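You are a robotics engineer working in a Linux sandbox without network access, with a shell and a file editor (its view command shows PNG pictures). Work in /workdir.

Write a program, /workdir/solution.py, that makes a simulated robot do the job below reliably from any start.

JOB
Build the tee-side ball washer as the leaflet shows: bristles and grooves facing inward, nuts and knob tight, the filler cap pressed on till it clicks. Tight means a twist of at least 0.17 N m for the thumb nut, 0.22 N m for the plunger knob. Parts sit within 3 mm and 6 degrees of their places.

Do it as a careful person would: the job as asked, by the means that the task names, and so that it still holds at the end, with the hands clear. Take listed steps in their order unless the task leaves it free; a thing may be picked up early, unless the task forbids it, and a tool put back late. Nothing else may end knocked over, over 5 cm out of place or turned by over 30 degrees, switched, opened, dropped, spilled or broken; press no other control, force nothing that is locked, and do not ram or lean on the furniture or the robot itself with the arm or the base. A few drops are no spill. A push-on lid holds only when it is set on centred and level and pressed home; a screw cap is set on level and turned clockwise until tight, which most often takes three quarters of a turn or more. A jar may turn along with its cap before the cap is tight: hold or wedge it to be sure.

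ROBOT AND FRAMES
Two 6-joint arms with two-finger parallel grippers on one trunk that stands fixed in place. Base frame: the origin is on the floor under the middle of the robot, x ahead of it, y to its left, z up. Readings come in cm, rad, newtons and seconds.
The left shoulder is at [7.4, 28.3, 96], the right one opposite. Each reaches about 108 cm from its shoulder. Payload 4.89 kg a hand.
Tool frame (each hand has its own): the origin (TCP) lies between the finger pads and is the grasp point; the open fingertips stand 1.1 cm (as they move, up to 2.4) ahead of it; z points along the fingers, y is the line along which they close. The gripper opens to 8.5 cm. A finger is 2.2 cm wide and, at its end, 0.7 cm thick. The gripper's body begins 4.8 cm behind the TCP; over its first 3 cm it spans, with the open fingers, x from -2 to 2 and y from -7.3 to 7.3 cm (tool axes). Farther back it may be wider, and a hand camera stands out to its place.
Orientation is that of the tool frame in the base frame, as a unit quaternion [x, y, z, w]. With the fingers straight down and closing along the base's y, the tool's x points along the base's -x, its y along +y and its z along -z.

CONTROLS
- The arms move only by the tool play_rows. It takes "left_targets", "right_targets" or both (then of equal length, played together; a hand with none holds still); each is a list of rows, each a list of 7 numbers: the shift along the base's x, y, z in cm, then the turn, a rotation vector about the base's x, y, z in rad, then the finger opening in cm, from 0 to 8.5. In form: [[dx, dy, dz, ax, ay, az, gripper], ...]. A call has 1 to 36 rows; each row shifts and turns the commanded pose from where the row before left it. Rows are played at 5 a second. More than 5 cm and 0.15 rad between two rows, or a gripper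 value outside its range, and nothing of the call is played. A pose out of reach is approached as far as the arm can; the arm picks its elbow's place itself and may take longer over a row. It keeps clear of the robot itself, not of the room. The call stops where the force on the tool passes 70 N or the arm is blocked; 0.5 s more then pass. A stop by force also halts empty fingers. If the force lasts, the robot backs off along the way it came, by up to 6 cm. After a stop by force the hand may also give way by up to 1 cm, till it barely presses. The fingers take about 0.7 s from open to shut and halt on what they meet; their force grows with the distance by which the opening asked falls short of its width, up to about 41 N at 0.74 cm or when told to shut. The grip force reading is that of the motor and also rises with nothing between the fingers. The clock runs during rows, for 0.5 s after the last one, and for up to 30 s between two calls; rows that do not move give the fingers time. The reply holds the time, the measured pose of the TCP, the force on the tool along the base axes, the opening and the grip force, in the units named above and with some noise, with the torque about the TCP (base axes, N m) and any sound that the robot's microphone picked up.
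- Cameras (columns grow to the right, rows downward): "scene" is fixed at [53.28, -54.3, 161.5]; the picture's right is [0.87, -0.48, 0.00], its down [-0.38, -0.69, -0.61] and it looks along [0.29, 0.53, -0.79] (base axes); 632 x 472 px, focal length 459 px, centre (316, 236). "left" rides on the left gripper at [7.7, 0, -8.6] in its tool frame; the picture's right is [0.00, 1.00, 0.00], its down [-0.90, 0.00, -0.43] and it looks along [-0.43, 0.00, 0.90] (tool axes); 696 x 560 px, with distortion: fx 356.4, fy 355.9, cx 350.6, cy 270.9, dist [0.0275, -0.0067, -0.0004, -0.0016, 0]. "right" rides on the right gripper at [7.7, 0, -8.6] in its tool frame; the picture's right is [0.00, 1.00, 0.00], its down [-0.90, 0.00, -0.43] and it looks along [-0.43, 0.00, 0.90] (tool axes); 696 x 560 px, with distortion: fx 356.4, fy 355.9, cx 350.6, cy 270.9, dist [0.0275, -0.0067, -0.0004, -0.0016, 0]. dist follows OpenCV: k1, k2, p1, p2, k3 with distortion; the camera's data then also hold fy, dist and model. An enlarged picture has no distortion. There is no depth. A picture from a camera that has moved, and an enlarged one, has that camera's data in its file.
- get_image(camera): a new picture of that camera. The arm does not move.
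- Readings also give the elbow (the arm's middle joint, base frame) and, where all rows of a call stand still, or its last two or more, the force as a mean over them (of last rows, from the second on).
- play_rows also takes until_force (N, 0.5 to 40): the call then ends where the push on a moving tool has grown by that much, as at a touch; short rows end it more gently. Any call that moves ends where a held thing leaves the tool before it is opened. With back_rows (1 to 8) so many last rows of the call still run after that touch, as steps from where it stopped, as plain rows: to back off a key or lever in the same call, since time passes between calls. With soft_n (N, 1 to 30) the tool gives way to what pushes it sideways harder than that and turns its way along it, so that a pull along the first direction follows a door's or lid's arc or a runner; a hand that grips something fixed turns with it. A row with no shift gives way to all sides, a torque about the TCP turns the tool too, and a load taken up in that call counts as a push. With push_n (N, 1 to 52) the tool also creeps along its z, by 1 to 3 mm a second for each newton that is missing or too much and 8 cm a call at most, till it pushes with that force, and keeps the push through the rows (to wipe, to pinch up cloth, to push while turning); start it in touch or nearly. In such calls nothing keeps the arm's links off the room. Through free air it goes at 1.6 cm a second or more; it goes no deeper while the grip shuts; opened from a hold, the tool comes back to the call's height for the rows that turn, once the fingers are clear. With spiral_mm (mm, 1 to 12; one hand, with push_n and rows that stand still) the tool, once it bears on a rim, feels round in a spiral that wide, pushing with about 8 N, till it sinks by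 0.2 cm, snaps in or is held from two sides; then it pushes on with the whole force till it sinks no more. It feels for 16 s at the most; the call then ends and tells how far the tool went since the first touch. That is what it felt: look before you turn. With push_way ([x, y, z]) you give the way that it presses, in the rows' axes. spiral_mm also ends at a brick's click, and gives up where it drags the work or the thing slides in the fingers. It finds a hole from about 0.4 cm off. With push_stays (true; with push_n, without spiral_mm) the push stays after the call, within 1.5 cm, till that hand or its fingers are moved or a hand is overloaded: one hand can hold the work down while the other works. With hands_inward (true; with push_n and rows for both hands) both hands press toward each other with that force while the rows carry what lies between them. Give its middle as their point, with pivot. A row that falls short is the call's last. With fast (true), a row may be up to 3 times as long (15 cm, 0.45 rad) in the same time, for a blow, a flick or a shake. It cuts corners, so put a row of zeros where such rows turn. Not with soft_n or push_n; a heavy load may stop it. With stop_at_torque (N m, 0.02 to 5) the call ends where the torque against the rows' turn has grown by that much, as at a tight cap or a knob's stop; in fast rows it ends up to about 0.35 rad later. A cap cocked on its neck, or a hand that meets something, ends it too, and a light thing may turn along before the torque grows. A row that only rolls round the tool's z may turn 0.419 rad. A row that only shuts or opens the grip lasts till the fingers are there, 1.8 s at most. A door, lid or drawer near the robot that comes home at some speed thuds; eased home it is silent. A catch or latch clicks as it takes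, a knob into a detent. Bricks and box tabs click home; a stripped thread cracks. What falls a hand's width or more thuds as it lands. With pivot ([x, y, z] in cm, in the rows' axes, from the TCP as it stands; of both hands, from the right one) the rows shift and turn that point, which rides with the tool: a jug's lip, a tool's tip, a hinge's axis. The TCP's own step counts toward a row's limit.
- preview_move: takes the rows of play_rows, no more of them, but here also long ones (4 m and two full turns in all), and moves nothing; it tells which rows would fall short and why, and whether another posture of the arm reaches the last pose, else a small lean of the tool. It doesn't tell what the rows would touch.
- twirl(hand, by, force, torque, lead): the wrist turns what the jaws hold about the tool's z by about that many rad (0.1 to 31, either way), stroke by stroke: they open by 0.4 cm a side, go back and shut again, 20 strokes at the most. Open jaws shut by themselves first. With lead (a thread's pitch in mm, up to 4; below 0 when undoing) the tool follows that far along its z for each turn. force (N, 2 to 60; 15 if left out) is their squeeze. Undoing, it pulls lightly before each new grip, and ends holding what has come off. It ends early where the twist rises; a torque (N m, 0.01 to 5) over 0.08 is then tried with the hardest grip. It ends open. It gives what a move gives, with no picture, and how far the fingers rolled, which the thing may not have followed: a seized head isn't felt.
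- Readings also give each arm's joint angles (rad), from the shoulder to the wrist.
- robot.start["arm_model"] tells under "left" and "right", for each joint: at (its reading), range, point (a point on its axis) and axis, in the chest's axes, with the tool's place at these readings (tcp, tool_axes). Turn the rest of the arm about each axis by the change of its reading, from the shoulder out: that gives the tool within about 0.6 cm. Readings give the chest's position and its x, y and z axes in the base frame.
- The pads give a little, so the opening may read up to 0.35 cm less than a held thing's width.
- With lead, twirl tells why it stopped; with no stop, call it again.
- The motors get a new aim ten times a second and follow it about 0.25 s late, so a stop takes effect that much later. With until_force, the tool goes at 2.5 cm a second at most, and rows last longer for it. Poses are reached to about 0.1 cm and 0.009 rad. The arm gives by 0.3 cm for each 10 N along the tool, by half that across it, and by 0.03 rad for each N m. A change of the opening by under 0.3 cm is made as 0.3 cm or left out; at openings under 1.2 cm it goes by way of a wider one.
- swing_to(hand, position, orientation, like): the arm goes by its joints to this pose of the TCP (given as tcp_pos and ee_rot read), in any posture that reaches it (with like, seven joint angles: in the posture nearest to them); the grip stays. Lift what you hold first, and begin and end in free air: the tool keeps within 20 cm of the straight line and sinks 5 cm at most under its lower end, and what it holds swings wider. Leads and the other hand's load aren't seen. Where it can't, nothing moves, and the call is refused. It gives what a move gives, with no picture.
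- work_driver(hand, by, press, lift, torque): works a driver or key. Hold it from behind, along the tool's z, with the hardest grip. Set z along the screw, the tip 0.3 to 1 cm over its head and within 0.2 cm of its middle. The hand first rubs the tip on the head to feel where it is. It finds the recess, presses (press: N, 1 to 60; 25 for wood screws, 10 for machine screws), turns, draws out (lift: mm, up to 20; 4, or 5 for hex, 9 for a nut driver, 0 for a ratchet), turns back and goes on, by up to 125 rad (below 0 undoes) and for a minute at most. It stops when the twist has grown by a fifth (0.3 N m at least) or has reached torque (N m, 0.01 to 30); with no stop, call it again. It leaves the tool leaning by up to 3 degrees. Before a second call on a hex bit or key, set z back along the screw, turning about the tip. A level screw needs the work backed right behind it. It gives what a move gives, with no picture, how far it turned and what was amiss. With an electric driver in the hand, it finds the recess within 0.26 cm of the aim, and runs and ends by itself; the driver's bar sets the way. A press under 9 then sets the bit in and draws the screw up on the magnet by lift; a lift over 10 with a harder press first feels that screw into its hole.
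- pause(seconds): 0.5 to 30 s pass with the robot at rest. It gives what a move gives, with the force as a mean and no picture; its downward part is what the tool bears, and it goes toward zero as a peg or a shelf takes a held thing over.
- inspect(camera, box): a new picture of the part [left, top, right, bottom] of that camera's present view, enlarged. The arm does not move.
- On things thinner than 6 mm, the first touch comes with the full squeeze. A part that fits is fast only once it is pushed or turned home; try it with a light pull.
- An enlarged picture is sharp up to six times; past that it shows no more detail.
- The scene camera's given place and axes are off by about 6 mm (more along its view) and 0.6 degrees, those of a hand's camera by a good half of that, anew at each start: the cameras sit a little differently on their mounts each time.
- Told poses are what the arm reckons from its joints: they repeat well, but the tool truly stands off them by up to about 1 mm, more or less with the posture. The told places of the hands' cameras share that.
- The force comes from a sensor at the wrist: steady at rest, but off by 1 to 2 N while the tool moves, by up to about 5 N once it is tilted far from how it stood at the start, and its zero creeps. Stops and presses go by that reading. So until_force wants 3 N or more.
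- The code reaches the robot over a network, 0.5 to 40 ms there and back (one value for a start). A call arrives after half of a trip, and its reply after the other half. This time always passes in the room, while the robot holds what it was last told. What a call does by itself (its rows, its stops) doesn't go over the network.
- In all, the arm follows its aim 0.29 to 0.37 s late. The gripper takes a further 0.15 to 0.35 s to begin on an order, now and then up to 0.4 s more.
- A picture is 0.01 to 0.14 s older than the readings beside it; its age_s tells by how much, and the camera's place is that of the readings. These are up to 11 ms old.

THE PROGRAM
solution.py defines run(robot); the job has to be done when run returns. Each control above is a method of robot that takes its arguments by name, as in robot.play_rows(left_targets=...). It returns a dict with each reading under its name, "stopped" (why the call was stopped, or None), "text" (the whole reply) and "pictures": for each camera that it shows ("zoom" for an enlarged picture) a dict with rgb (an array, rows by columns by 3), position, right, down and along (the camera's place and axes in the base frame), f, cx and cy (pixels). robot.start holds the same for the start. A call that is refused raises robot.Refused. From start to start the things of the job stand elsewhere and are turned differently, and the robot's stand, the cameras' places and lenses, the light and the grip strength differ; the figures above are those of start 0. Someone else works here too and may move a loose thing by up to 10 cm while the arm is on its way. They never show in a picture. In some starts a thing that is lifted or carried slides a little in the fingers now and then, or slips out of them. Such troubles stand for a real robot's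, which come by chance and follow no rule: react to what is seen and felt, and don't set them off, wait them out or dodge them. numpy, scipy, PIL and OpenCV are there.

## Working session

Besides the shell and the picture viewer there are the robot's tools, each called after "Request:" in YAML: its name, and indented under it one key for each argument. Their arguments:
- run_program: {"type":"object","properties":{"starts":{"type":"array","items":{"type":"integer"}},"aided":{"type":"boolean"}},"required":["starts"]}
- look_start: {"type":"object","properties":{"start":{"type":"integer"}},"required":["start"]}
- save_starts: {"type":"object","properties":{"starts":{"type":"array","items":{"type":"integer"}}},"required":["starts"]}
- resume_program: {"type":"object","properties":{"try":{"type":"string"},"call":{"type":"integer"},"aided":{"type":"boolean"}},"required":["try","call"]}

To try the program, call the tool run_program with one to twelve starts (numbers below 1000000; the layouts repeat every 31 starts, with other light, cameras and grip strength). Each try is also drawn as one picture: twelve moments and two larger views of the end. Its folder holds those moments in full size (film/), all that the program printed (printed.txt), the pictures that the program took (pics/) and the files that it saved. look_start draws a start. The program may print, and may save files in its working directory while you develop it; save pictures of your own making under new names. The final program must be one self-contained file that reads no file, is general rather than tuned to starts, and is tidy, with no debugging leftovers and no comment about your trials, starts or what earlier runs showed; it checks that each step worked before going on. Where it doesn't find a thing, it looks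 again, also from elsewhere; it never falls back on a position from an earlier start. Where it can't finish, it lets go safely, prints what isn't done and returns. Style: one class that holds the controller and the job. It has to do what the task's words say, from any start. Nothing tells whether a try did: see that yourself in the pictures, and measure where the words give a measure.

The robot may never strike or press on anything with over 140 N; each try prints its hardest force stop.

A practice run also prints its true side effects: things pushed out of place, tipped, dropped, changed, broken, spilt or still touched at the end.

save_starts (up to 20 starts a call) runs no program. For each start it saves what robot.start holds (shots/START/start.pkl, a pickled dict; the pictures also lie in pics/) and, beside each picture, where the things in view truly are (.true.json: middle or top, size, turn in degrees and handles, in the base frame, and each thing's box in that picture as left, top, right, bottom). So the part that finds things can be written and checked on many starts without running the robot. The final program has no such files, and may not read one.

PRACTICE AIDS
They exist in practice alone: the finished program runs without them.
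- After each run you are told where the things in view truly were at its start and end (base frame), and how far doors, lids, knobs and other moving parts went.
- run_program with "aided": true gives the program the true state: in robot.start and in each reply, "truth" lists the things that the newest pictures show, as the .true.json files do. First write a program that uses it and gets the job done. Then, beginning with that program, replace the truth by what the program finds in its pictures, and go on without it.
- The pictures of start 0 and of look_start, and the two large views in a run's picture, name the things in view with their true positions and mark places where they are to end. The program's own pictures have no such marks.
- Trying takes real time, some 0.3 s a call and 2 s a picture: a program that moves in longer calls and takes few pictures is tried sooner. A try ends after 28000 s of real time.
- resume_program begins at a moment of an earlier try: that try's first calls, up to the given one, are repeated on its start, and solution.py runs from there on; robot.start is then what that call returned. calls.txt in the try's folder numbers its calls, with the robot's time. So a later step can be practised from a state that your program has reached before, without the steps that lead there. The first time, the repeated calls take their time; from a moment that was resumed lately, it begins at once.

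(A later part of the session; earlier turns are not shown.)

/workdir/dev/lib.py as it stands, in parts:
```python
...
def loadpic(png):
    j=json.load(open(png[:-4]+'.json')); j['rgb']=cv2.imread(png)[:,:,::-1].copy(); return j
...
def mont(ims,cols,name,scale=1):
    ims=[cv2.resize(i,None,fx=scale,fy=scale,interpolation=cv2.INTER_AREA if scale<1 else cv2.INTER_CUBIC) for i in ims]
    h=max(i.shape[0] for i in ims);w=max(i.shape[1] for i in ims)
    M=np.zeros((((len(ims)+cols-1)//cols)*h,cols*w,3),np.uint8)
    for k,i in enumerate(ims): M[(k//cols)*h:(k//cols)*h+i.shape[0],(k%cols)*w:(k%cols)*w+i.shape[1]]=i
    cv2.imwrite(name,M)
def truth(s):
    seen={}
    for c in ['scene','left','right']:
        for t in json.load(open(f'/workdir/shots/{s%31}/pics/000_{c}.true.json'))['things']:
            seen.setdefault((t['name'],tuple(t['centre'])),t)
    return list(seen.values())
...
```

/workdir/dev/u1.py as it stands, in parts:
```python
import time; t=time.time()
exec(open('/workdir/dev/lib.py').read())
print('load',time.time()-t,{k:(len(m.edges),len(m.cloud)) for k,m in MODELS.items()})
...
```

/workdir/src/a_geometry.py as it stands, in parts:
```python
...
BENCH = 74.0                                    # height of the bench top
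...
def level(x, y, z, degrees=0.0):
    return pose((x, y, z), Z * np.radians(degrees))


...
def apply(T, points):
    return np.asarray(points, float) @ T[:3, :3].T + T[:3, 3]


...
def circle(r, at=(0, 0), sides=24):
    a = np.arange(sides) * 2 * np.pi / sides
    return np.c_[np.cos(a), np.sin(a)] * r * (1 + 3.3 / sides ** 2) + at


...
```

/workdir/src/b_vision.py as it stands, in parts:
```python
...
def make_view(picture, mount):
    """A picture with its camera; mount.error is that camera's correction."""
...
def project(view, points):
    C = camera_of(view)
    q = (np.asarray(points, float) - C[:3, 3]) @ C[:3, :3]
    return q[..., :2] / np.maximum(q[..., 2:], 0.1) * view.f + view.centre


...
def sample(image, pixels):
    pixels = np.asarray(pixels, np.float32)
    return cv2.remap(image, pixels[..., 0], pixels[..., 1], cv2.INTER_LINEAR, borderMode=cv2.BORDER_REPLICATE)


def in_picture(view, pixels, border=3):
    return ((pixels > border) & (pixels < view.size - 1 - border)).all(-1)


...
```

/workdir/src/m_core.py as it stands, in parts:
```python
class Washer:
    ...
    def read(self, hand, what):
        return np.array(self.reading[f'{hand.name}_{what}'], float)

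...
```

```bash
cd /workdir; ls -lt --time-style=full-iso runs | head -6; ls runs/*_start2/pics
```

```text
total 44
drwxr-xr-x 4 agent agent 4096 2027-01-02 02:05:47.073230683 +0000 010_start5
drwxr-xr-x 4 agent agent 4096 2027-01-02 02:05:45.829230631 +0000 010_start0
drwxr-xr-x 4 agent agent 4096 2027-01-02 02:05:45.417230613 +0000 010_start2
drwxr-xr-x 4 agent agent 4096 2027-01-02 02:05:44.709230583 +0000 010_start6
drwxr-xr-x 4 agent agent 4096 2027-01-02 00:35:44.905002829 +0000 009_start9
000_left.json
000_left.png
000_right.json
000_right.png
000_scene.json
000_scene.png
002_zoom.json
002_zoom.png
003_zoom.json
003_zoom.png
005_zoom.json
005_zoom.png
006_zoom.json
006_zoom.png
007_right.json
007_right.png
```

```bash
cd /workdir; python -c "
exec(open('dev/lib.py').read())
ims=[]
for s in (0,2,5,6):
    ims+=[cv2.imread(f) for f in sorted(glob.glob(f'runs/010_start{s}/pics/*zoom.png'))]
mont(ims,4,'dev/a.png',0.7)
print(open('runs/010_start2/pics/002_zoom.json').read())
"
```

```text
{"position": [62.87, 47.84, 127.1], "right": [-0.0048, 1.0, -0.0008], "down": [0.8023, 0.0043, 0.5969], "along": [0.5969, 0.0022, -0.8023], "f": 362.1, "cx": 348.9, "cy": 271.7, "age_s": 0.018}
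```

View /workdir/dev/a.png

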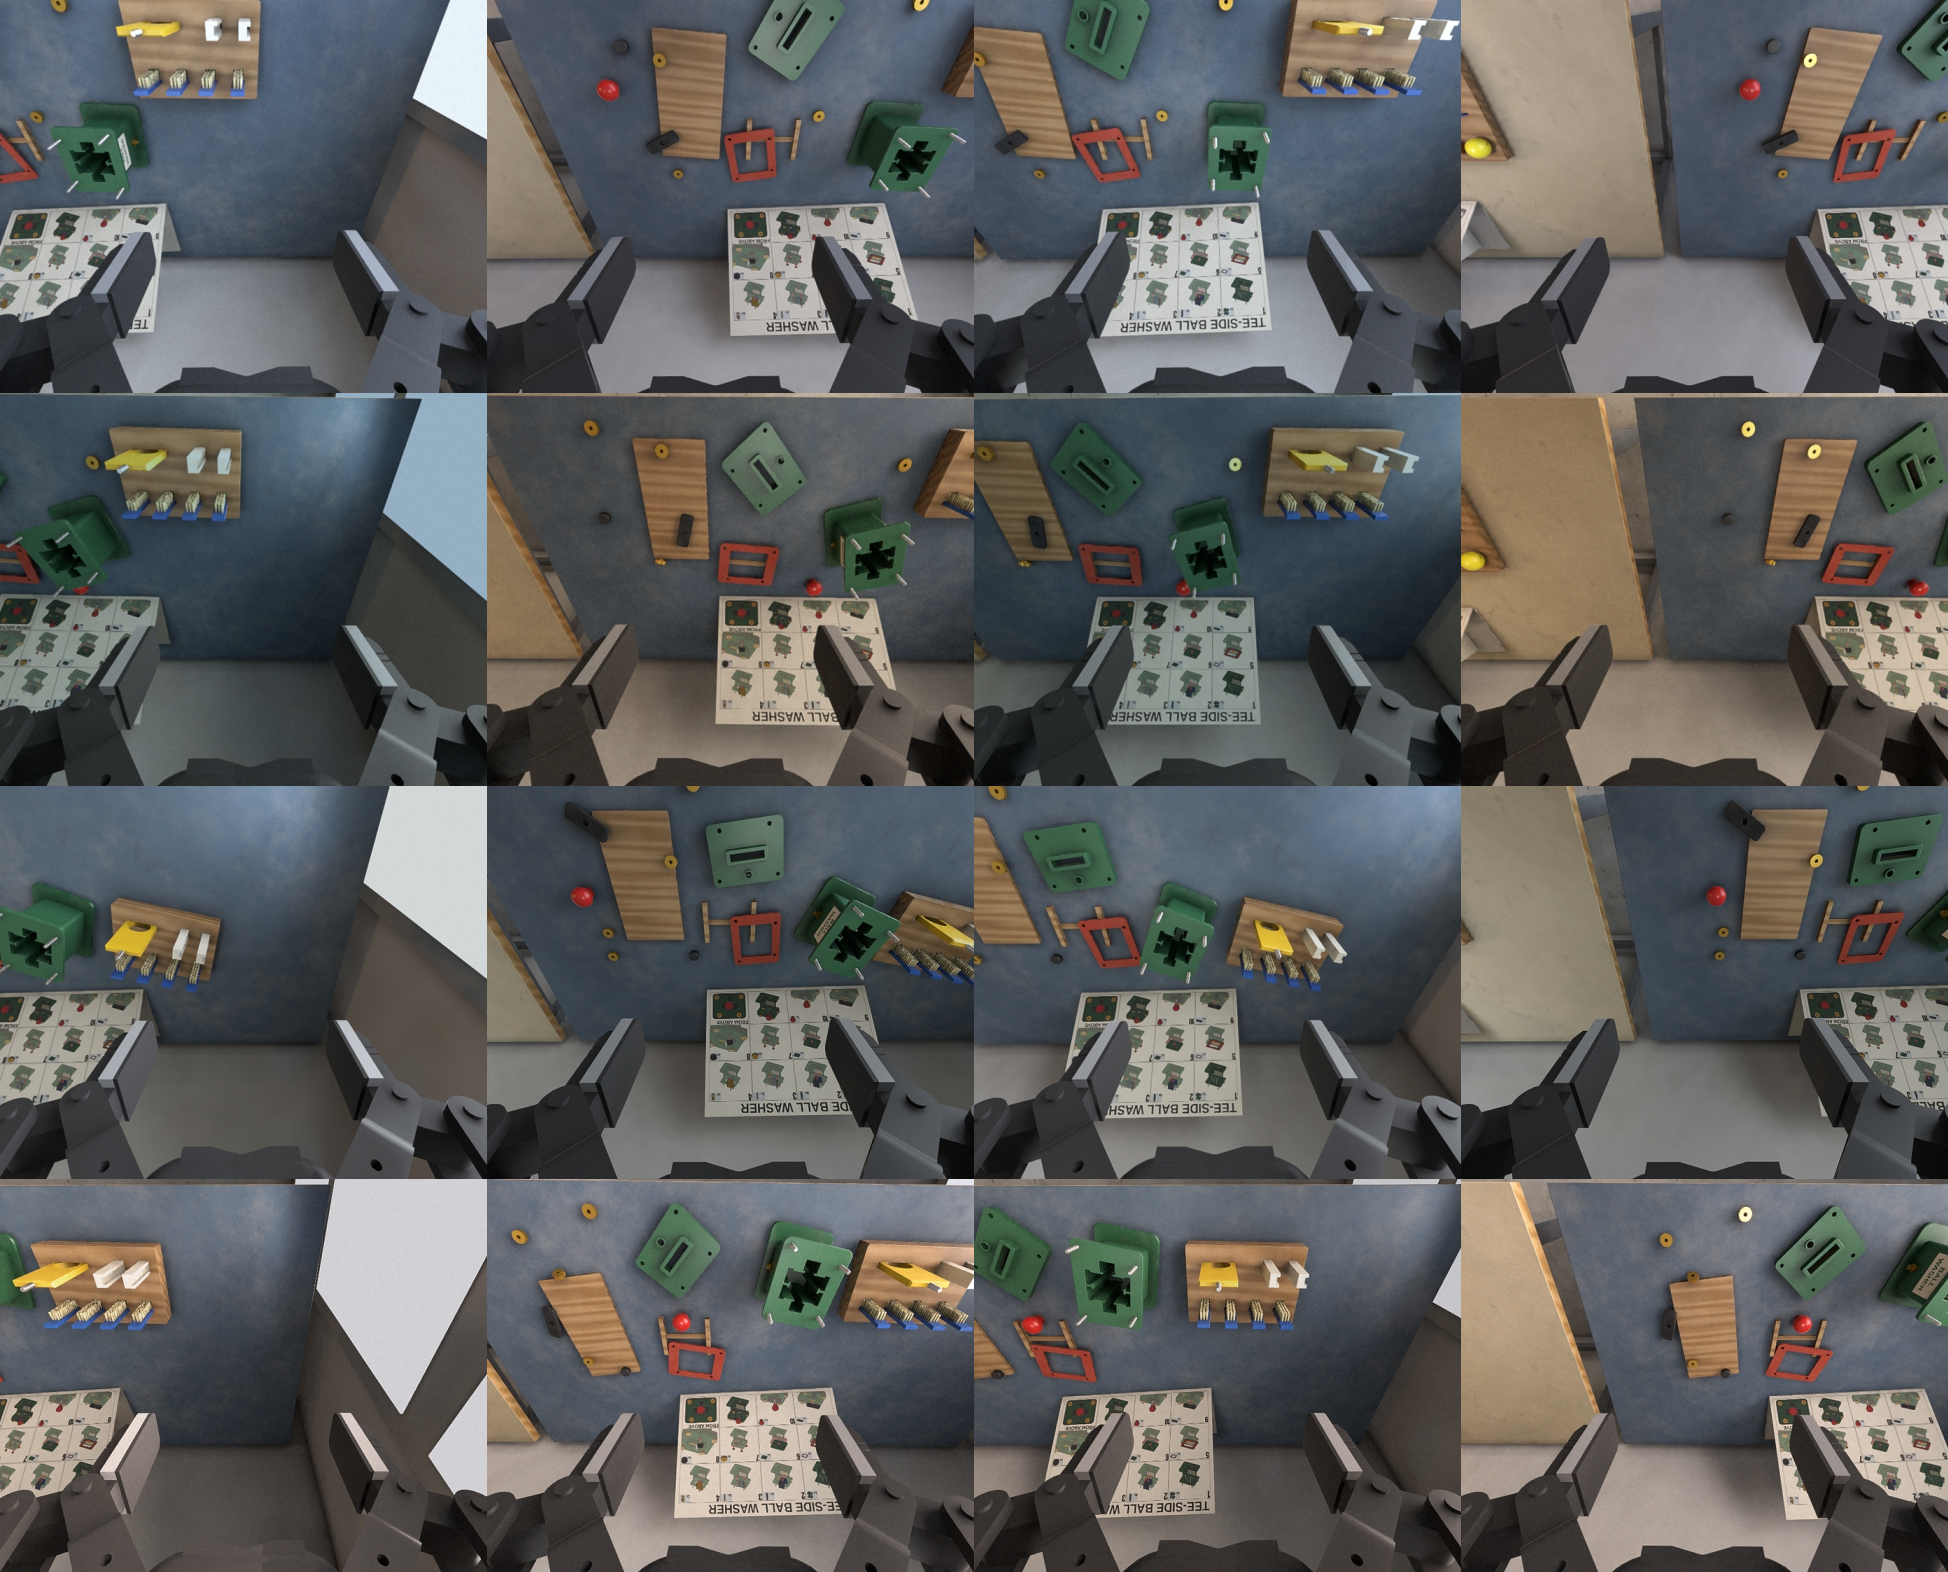

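```bash
cd /workdir; cat > dev/u2.py <<'EOF'
exec(open('/workdir/dev/lib.py').read())
import matplotlib; matplotlib.use('Agg'); import matplotlib.pyplot as plt
EOF
python dev/u2.py 2>&1 | tail -1
cat > dev/u2.py <<'EOF'
exec(open('/workdir/dev/lib.py').read())
KIND={'washer tub':'tub','lid gasket':'gasket','washer cover':'cover','splash bumper':'bumper','thumb nut':'nut','plunger knob':'knob','ball paddle':'paddle','guide rail':'rail','brush strip':'strip'}
COL={'tub':(0,160,0),'cover':(0,255,0),'gasket':(0,128,255),'knob':(0,0,255),'nut':(0,255,255),'bumper':(255,0,255),'paddle':(128,255,255),'rail':(255,255,255),'strip':(255,128,0),'table':(128,128,128),'wood':(30,70,140)}
pts={k:[] for k in COL}
def add(v,s):
    g=np.stack(np.meshgrid(np.arange(62,100,1.),np.arange(-45,50,1.),[74.]),-1).reshape(-1,3)
    uv=project(v,g); ok=in_picture(v,uv); im=cv2.GaussianBlur(v.levels[0],(0,0),0.7)
    c=sample(im,uv[ok][None])[0]; L=np.log(c+8); ch=L-L.mean(1,keepdims=True)
    blue=(c[:,2]>c[:,0]*0.98)&(c[:,2]>c[:,1]*0.93)
    if blue.sum()<200: return
    ref=np.median(c[blue],0)
    def put(k,P):
        uv=project(v,P); uv=uv[in_picture(v,uv)]
        if len(uv): pts[k].append(sample(im,uv[None])[0]/ref*np.array([78,92,112]))
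    pts['table'].append((c[blue]/ref*np.array([78,92,112]))[::10])
    for t in truth(s):
        k=KIND.get(t['name'])
        if not k or t['tilt']>2: continue
        T=level(*t['centre'][:2],t['foot_top_z'][0],t['yaw'])
        loc={'tub':[(5.5,2,11.8),(-5.5,-2,11.8),(0,4.5,11.8)],'cover':[(5,2,1.6),(-5,-2,1.6),(0,3.5,1.6)],'gasket':[(5.6,0,.4),(-5.6,0,.4)],'bumper':[(2,0,.9),(-2,0,.9)],'nut':[(.6,0,1),(-.6,0,1),(0,.6,1)],'knob':[(0,0,2.8),(.8,0,2.8)],'paddle':[(0,0,11)],'rail':[(0.2,0,10.5)],'strip':[(0,.775,11)]}[k]
        put(k,apply(T,loc))
        if k=='paddle': put('wood',apply(T,[(-2,3,3.4),(-6,3,3.4),(-4,-2,3.4)]))
    return ref
for s in (0,2,5,6):
    for f in sorted(glob.glob(f'runs/010_start{s}/pics/*zoom.png')): print(s,add(make_view(loadpic(f),Record(error=np.eye(4))),s),end=' ')
for s in range(31): add(make_view(loadpic(f'shots/{s}/pics/000_scene.png'),Record(error=np.eye(4))),s)
W=900; im=np.zeros((W,2*W,3),np.uint8)
for k in ['table']+list(COL)[:-2]+['wood']:
    c=np.concatenate(pts[k]); L=np.log(c+8); a=L[:,0]-L[:,1]; b=L[:,2]-(L[:,0]+L[:,1])/2; l=np.log(c.max(1)+8)-np.log(120)
    for x,y,z in zip(a,b,l):
        cv2.circle(im,(int(300+x*300),int(300-y*300)),1 if k=='table' else 2,COL[k],-1)
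        cv2.circle(im,(int(W+600+y*300),int(400-z*300)),1 if k=='table' else 2,COL[k],-1)
for t in np.arange(-2,2.1,.5):
    cv2.putText(im,f'{t:g}',(int(300+t*300),W-5),0,.5,(255,255,255)); cv2.putText(im,f'{t:g}',(5,int(300-t*300)),0,.5,(255,255,255))
    cv2.putText(im,f'{t:g}',(int(W+600+t*300),W-5),0,.5,(255,255,255)); cv2.putText(im,f'{t:g}',(W+5,int(400-t*300)),0,.5,(255,255,255))
cv2.imwrite('dev/a.png',im)
EOF
python dev/u2.py
```

```text
ModuleNotFoundError: No module named 'matplotlib'
0 [ 82.716  98.194 116.838] 0 [74.874 83.52  96.716] 0 [ 80.899  95.896 113.685] 0 [ 77.519  86.292 100.409] 2 [53.247 68.914 80.852] 2 [73.561 76.871 80.218] 2 [51.787 66.281 77.475] 2 [75.931 78.602 81.191] 5 [ 85.458  99.042 112.867] 5 [63.292 72.279 80.629] 5 [ 83.465  96.251 108.752] 5 [61.94  70.926 78.819] 6 [ 81.859  89.815 100.052] 6 [ 95.486 102.124 113.008] 6 [80.836 86.952 95.808] 6 [ 98.105 103.461 114.299] 
```

View /workdir/dev/a.png

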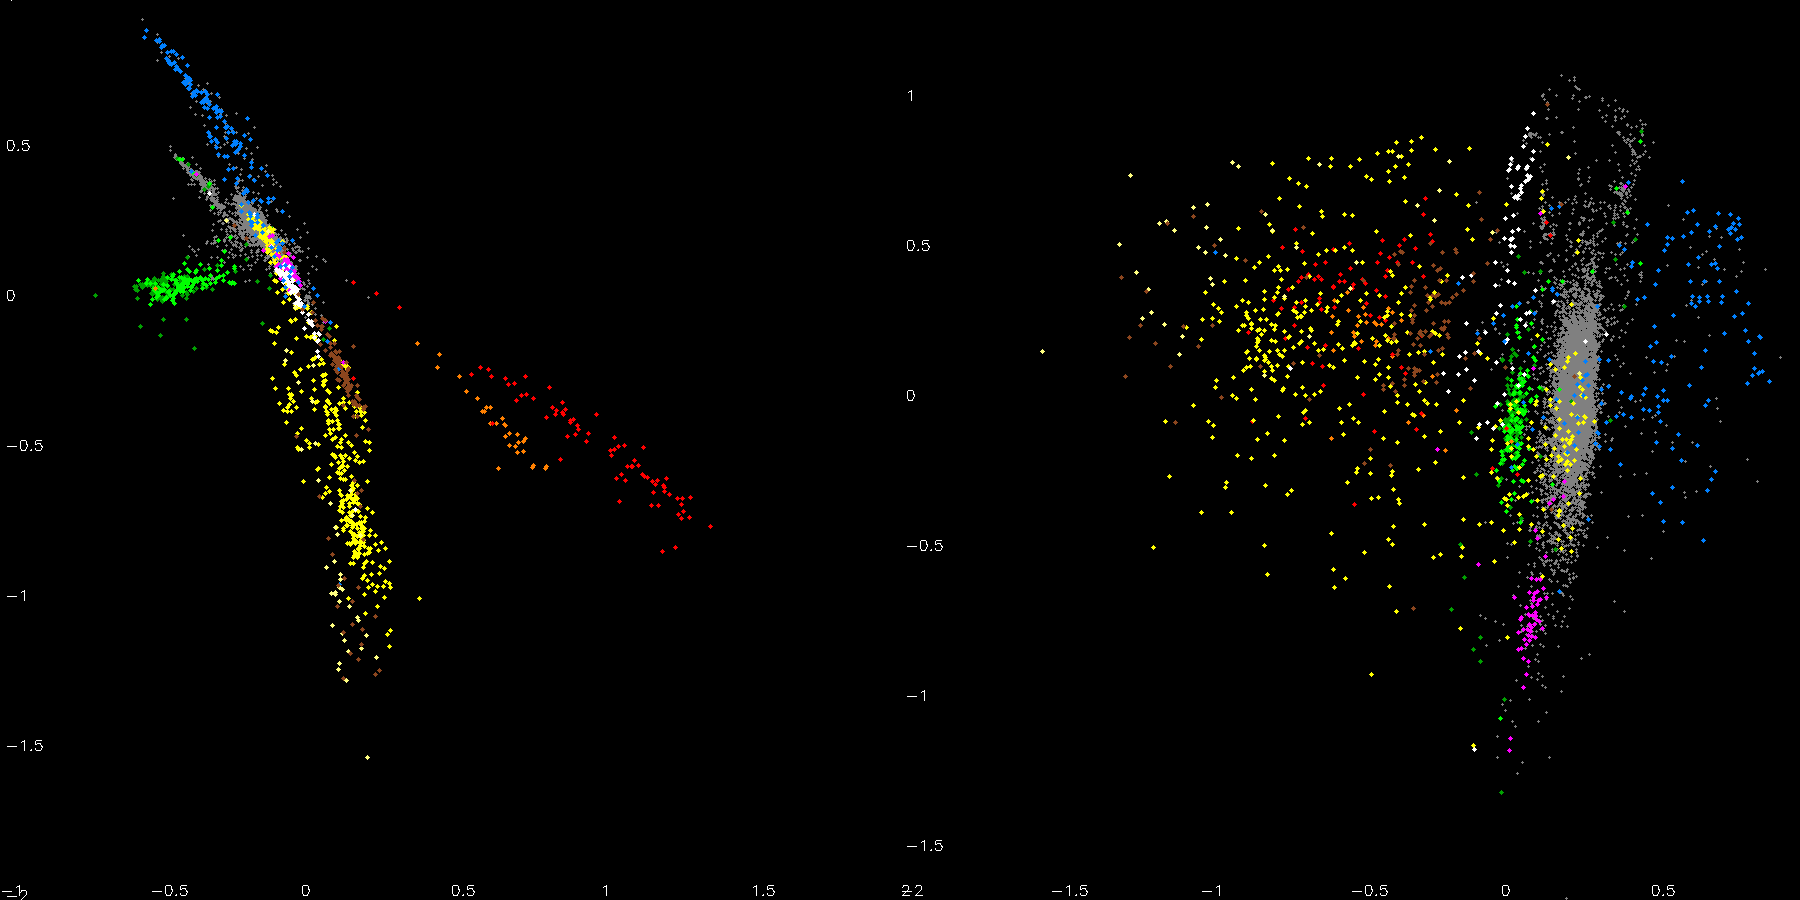

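```bash
cd /workdir/src && cat > c_find.py <<'EOF'


# ---------------------------------------------------------------- finding things

BENCH_COLOUR = np.array([78.0, 92.0, 112.0])


def ramp(value, start, end):
    return np.clip((value - start) / (end - start), 0, 1)


def bench_colour(view):
    """The colour that the bench has in a wide view."""
    grid = np.stack(np.meshgrid(np.arange(64.0, 100), np.arange(-45.0, 50), BENCH), -1).reshape(-1, 3)
    pixels = project(view, grid)
    colours = sample(view.levels[1], pixels[in_picture(view, pixels)][None] / 2)[0]
    colour = np.median(colours, 0)
    for _ in range(3):
        off = np.log((colours + 8) / (colour + 8))
        colour = np.median(colours[np.ptp(off, axis=1) < np.percentile(np.ptp(off, axis=1), 60)], 0)
    return colour


def colours_of(view):
    """For each colour, how much each pixel has of it."""
    if view.colours is None:
        image = cv2.GaussianBlur(view.levels[0], (0, 0), 0.9) * (BENCH_COLOUR / view.mount.bench) + 8
        r, g, b = np.log(image).astype(np.float32).transpose(2, 0, 1)
        red, blue, light = r - g, b - (r + g) / 2, np.maximum(np.maximum(r, g), b) - np.float32(np.log(120))
        green = ramp(red + 0.65 * blue, -0.1, -0.2) * ramp(blue, -0.35, -0.2) * ramp(red, -0.15, -0.25)
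        scarlet = ramp(red + 0.3 * blue, 0.17, 0.3)
        warm = ramp(blue, 0.02, -0.1) * (1 - scarlet) * (1 - green)
        gold = np.maximum(ramp(red + 0.33 * blue, -0.01, -0.07) * ramp(blue, -0.08, -0.2), ramp(blue, -0.55, -0.75))
        plain = (1 - green) * (1 - scarlet) * (1 - warm)
        black = plain * ramp(light + 3 * blue, 0.12, -0.18) * ramp(light, -0.15, -0.35)
        white = (1 - green) * (1 - scarlet) * ramp(light - 2 * blue.clip(0), 0.0, 0.2) * ramp(blue, -0.2, -0.1) \
            * ramp(red, 0.07, 0.02)
        deep_blue = ramp(blue, 0.38, 0.5)
        view.colours = dict(green=green, red=scarlet, brass=warm * gold, yellow=warm * gold, black=black,
                            wood=warm * (1 - gold) * (1 - white), white=white, blue=deep_blue,
                            bench=plain * (1 - black) * (1 - white) * (1 - deep_blue) * ramp(blue, 0.08, 0.14))
    return view.colours
EOF
cd /workdir; cat >> dev/lib.py <<'EOF'
CC=dict(green=(0,200,0),red=(0,0,255),brass=(0,255,255),black=(255,0,255),wood=(30,70,140),white=(255,255,255),blue=(255,128,0),bench=(70,70,70))
def classimg(v):
    c=colours_of(v); return np.clip(sum(c[k][...,None]*np.array(x) for k,x in CC.items()),0,255).astype(np.uint8)
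EOF
cat > dev/u3.py <<'EOF'
exec(open('/workdir/dev/lib.py').read())
ims=[]
for s in (0,2,5,6):
    M=[Record(error=np.eye(4)),Record(error=np.eye(4))]
    V=[make_view(loadpic(f),M[i%2]) for i,f in enumerate(sorted(glob.glob(f'runs/010_start{s}/pics/*zoom.png')))]
    for k in (0,1): M[k].bench=np.mean([bench_colour(v) for v in V[k::2]],0)
    ims+=[classimg(v)[:400] for v in V[1:]]
mont(ims,3,'dev/a.png',0.9)
EOF
python dev/u3.py
```

```text
(no output)
```

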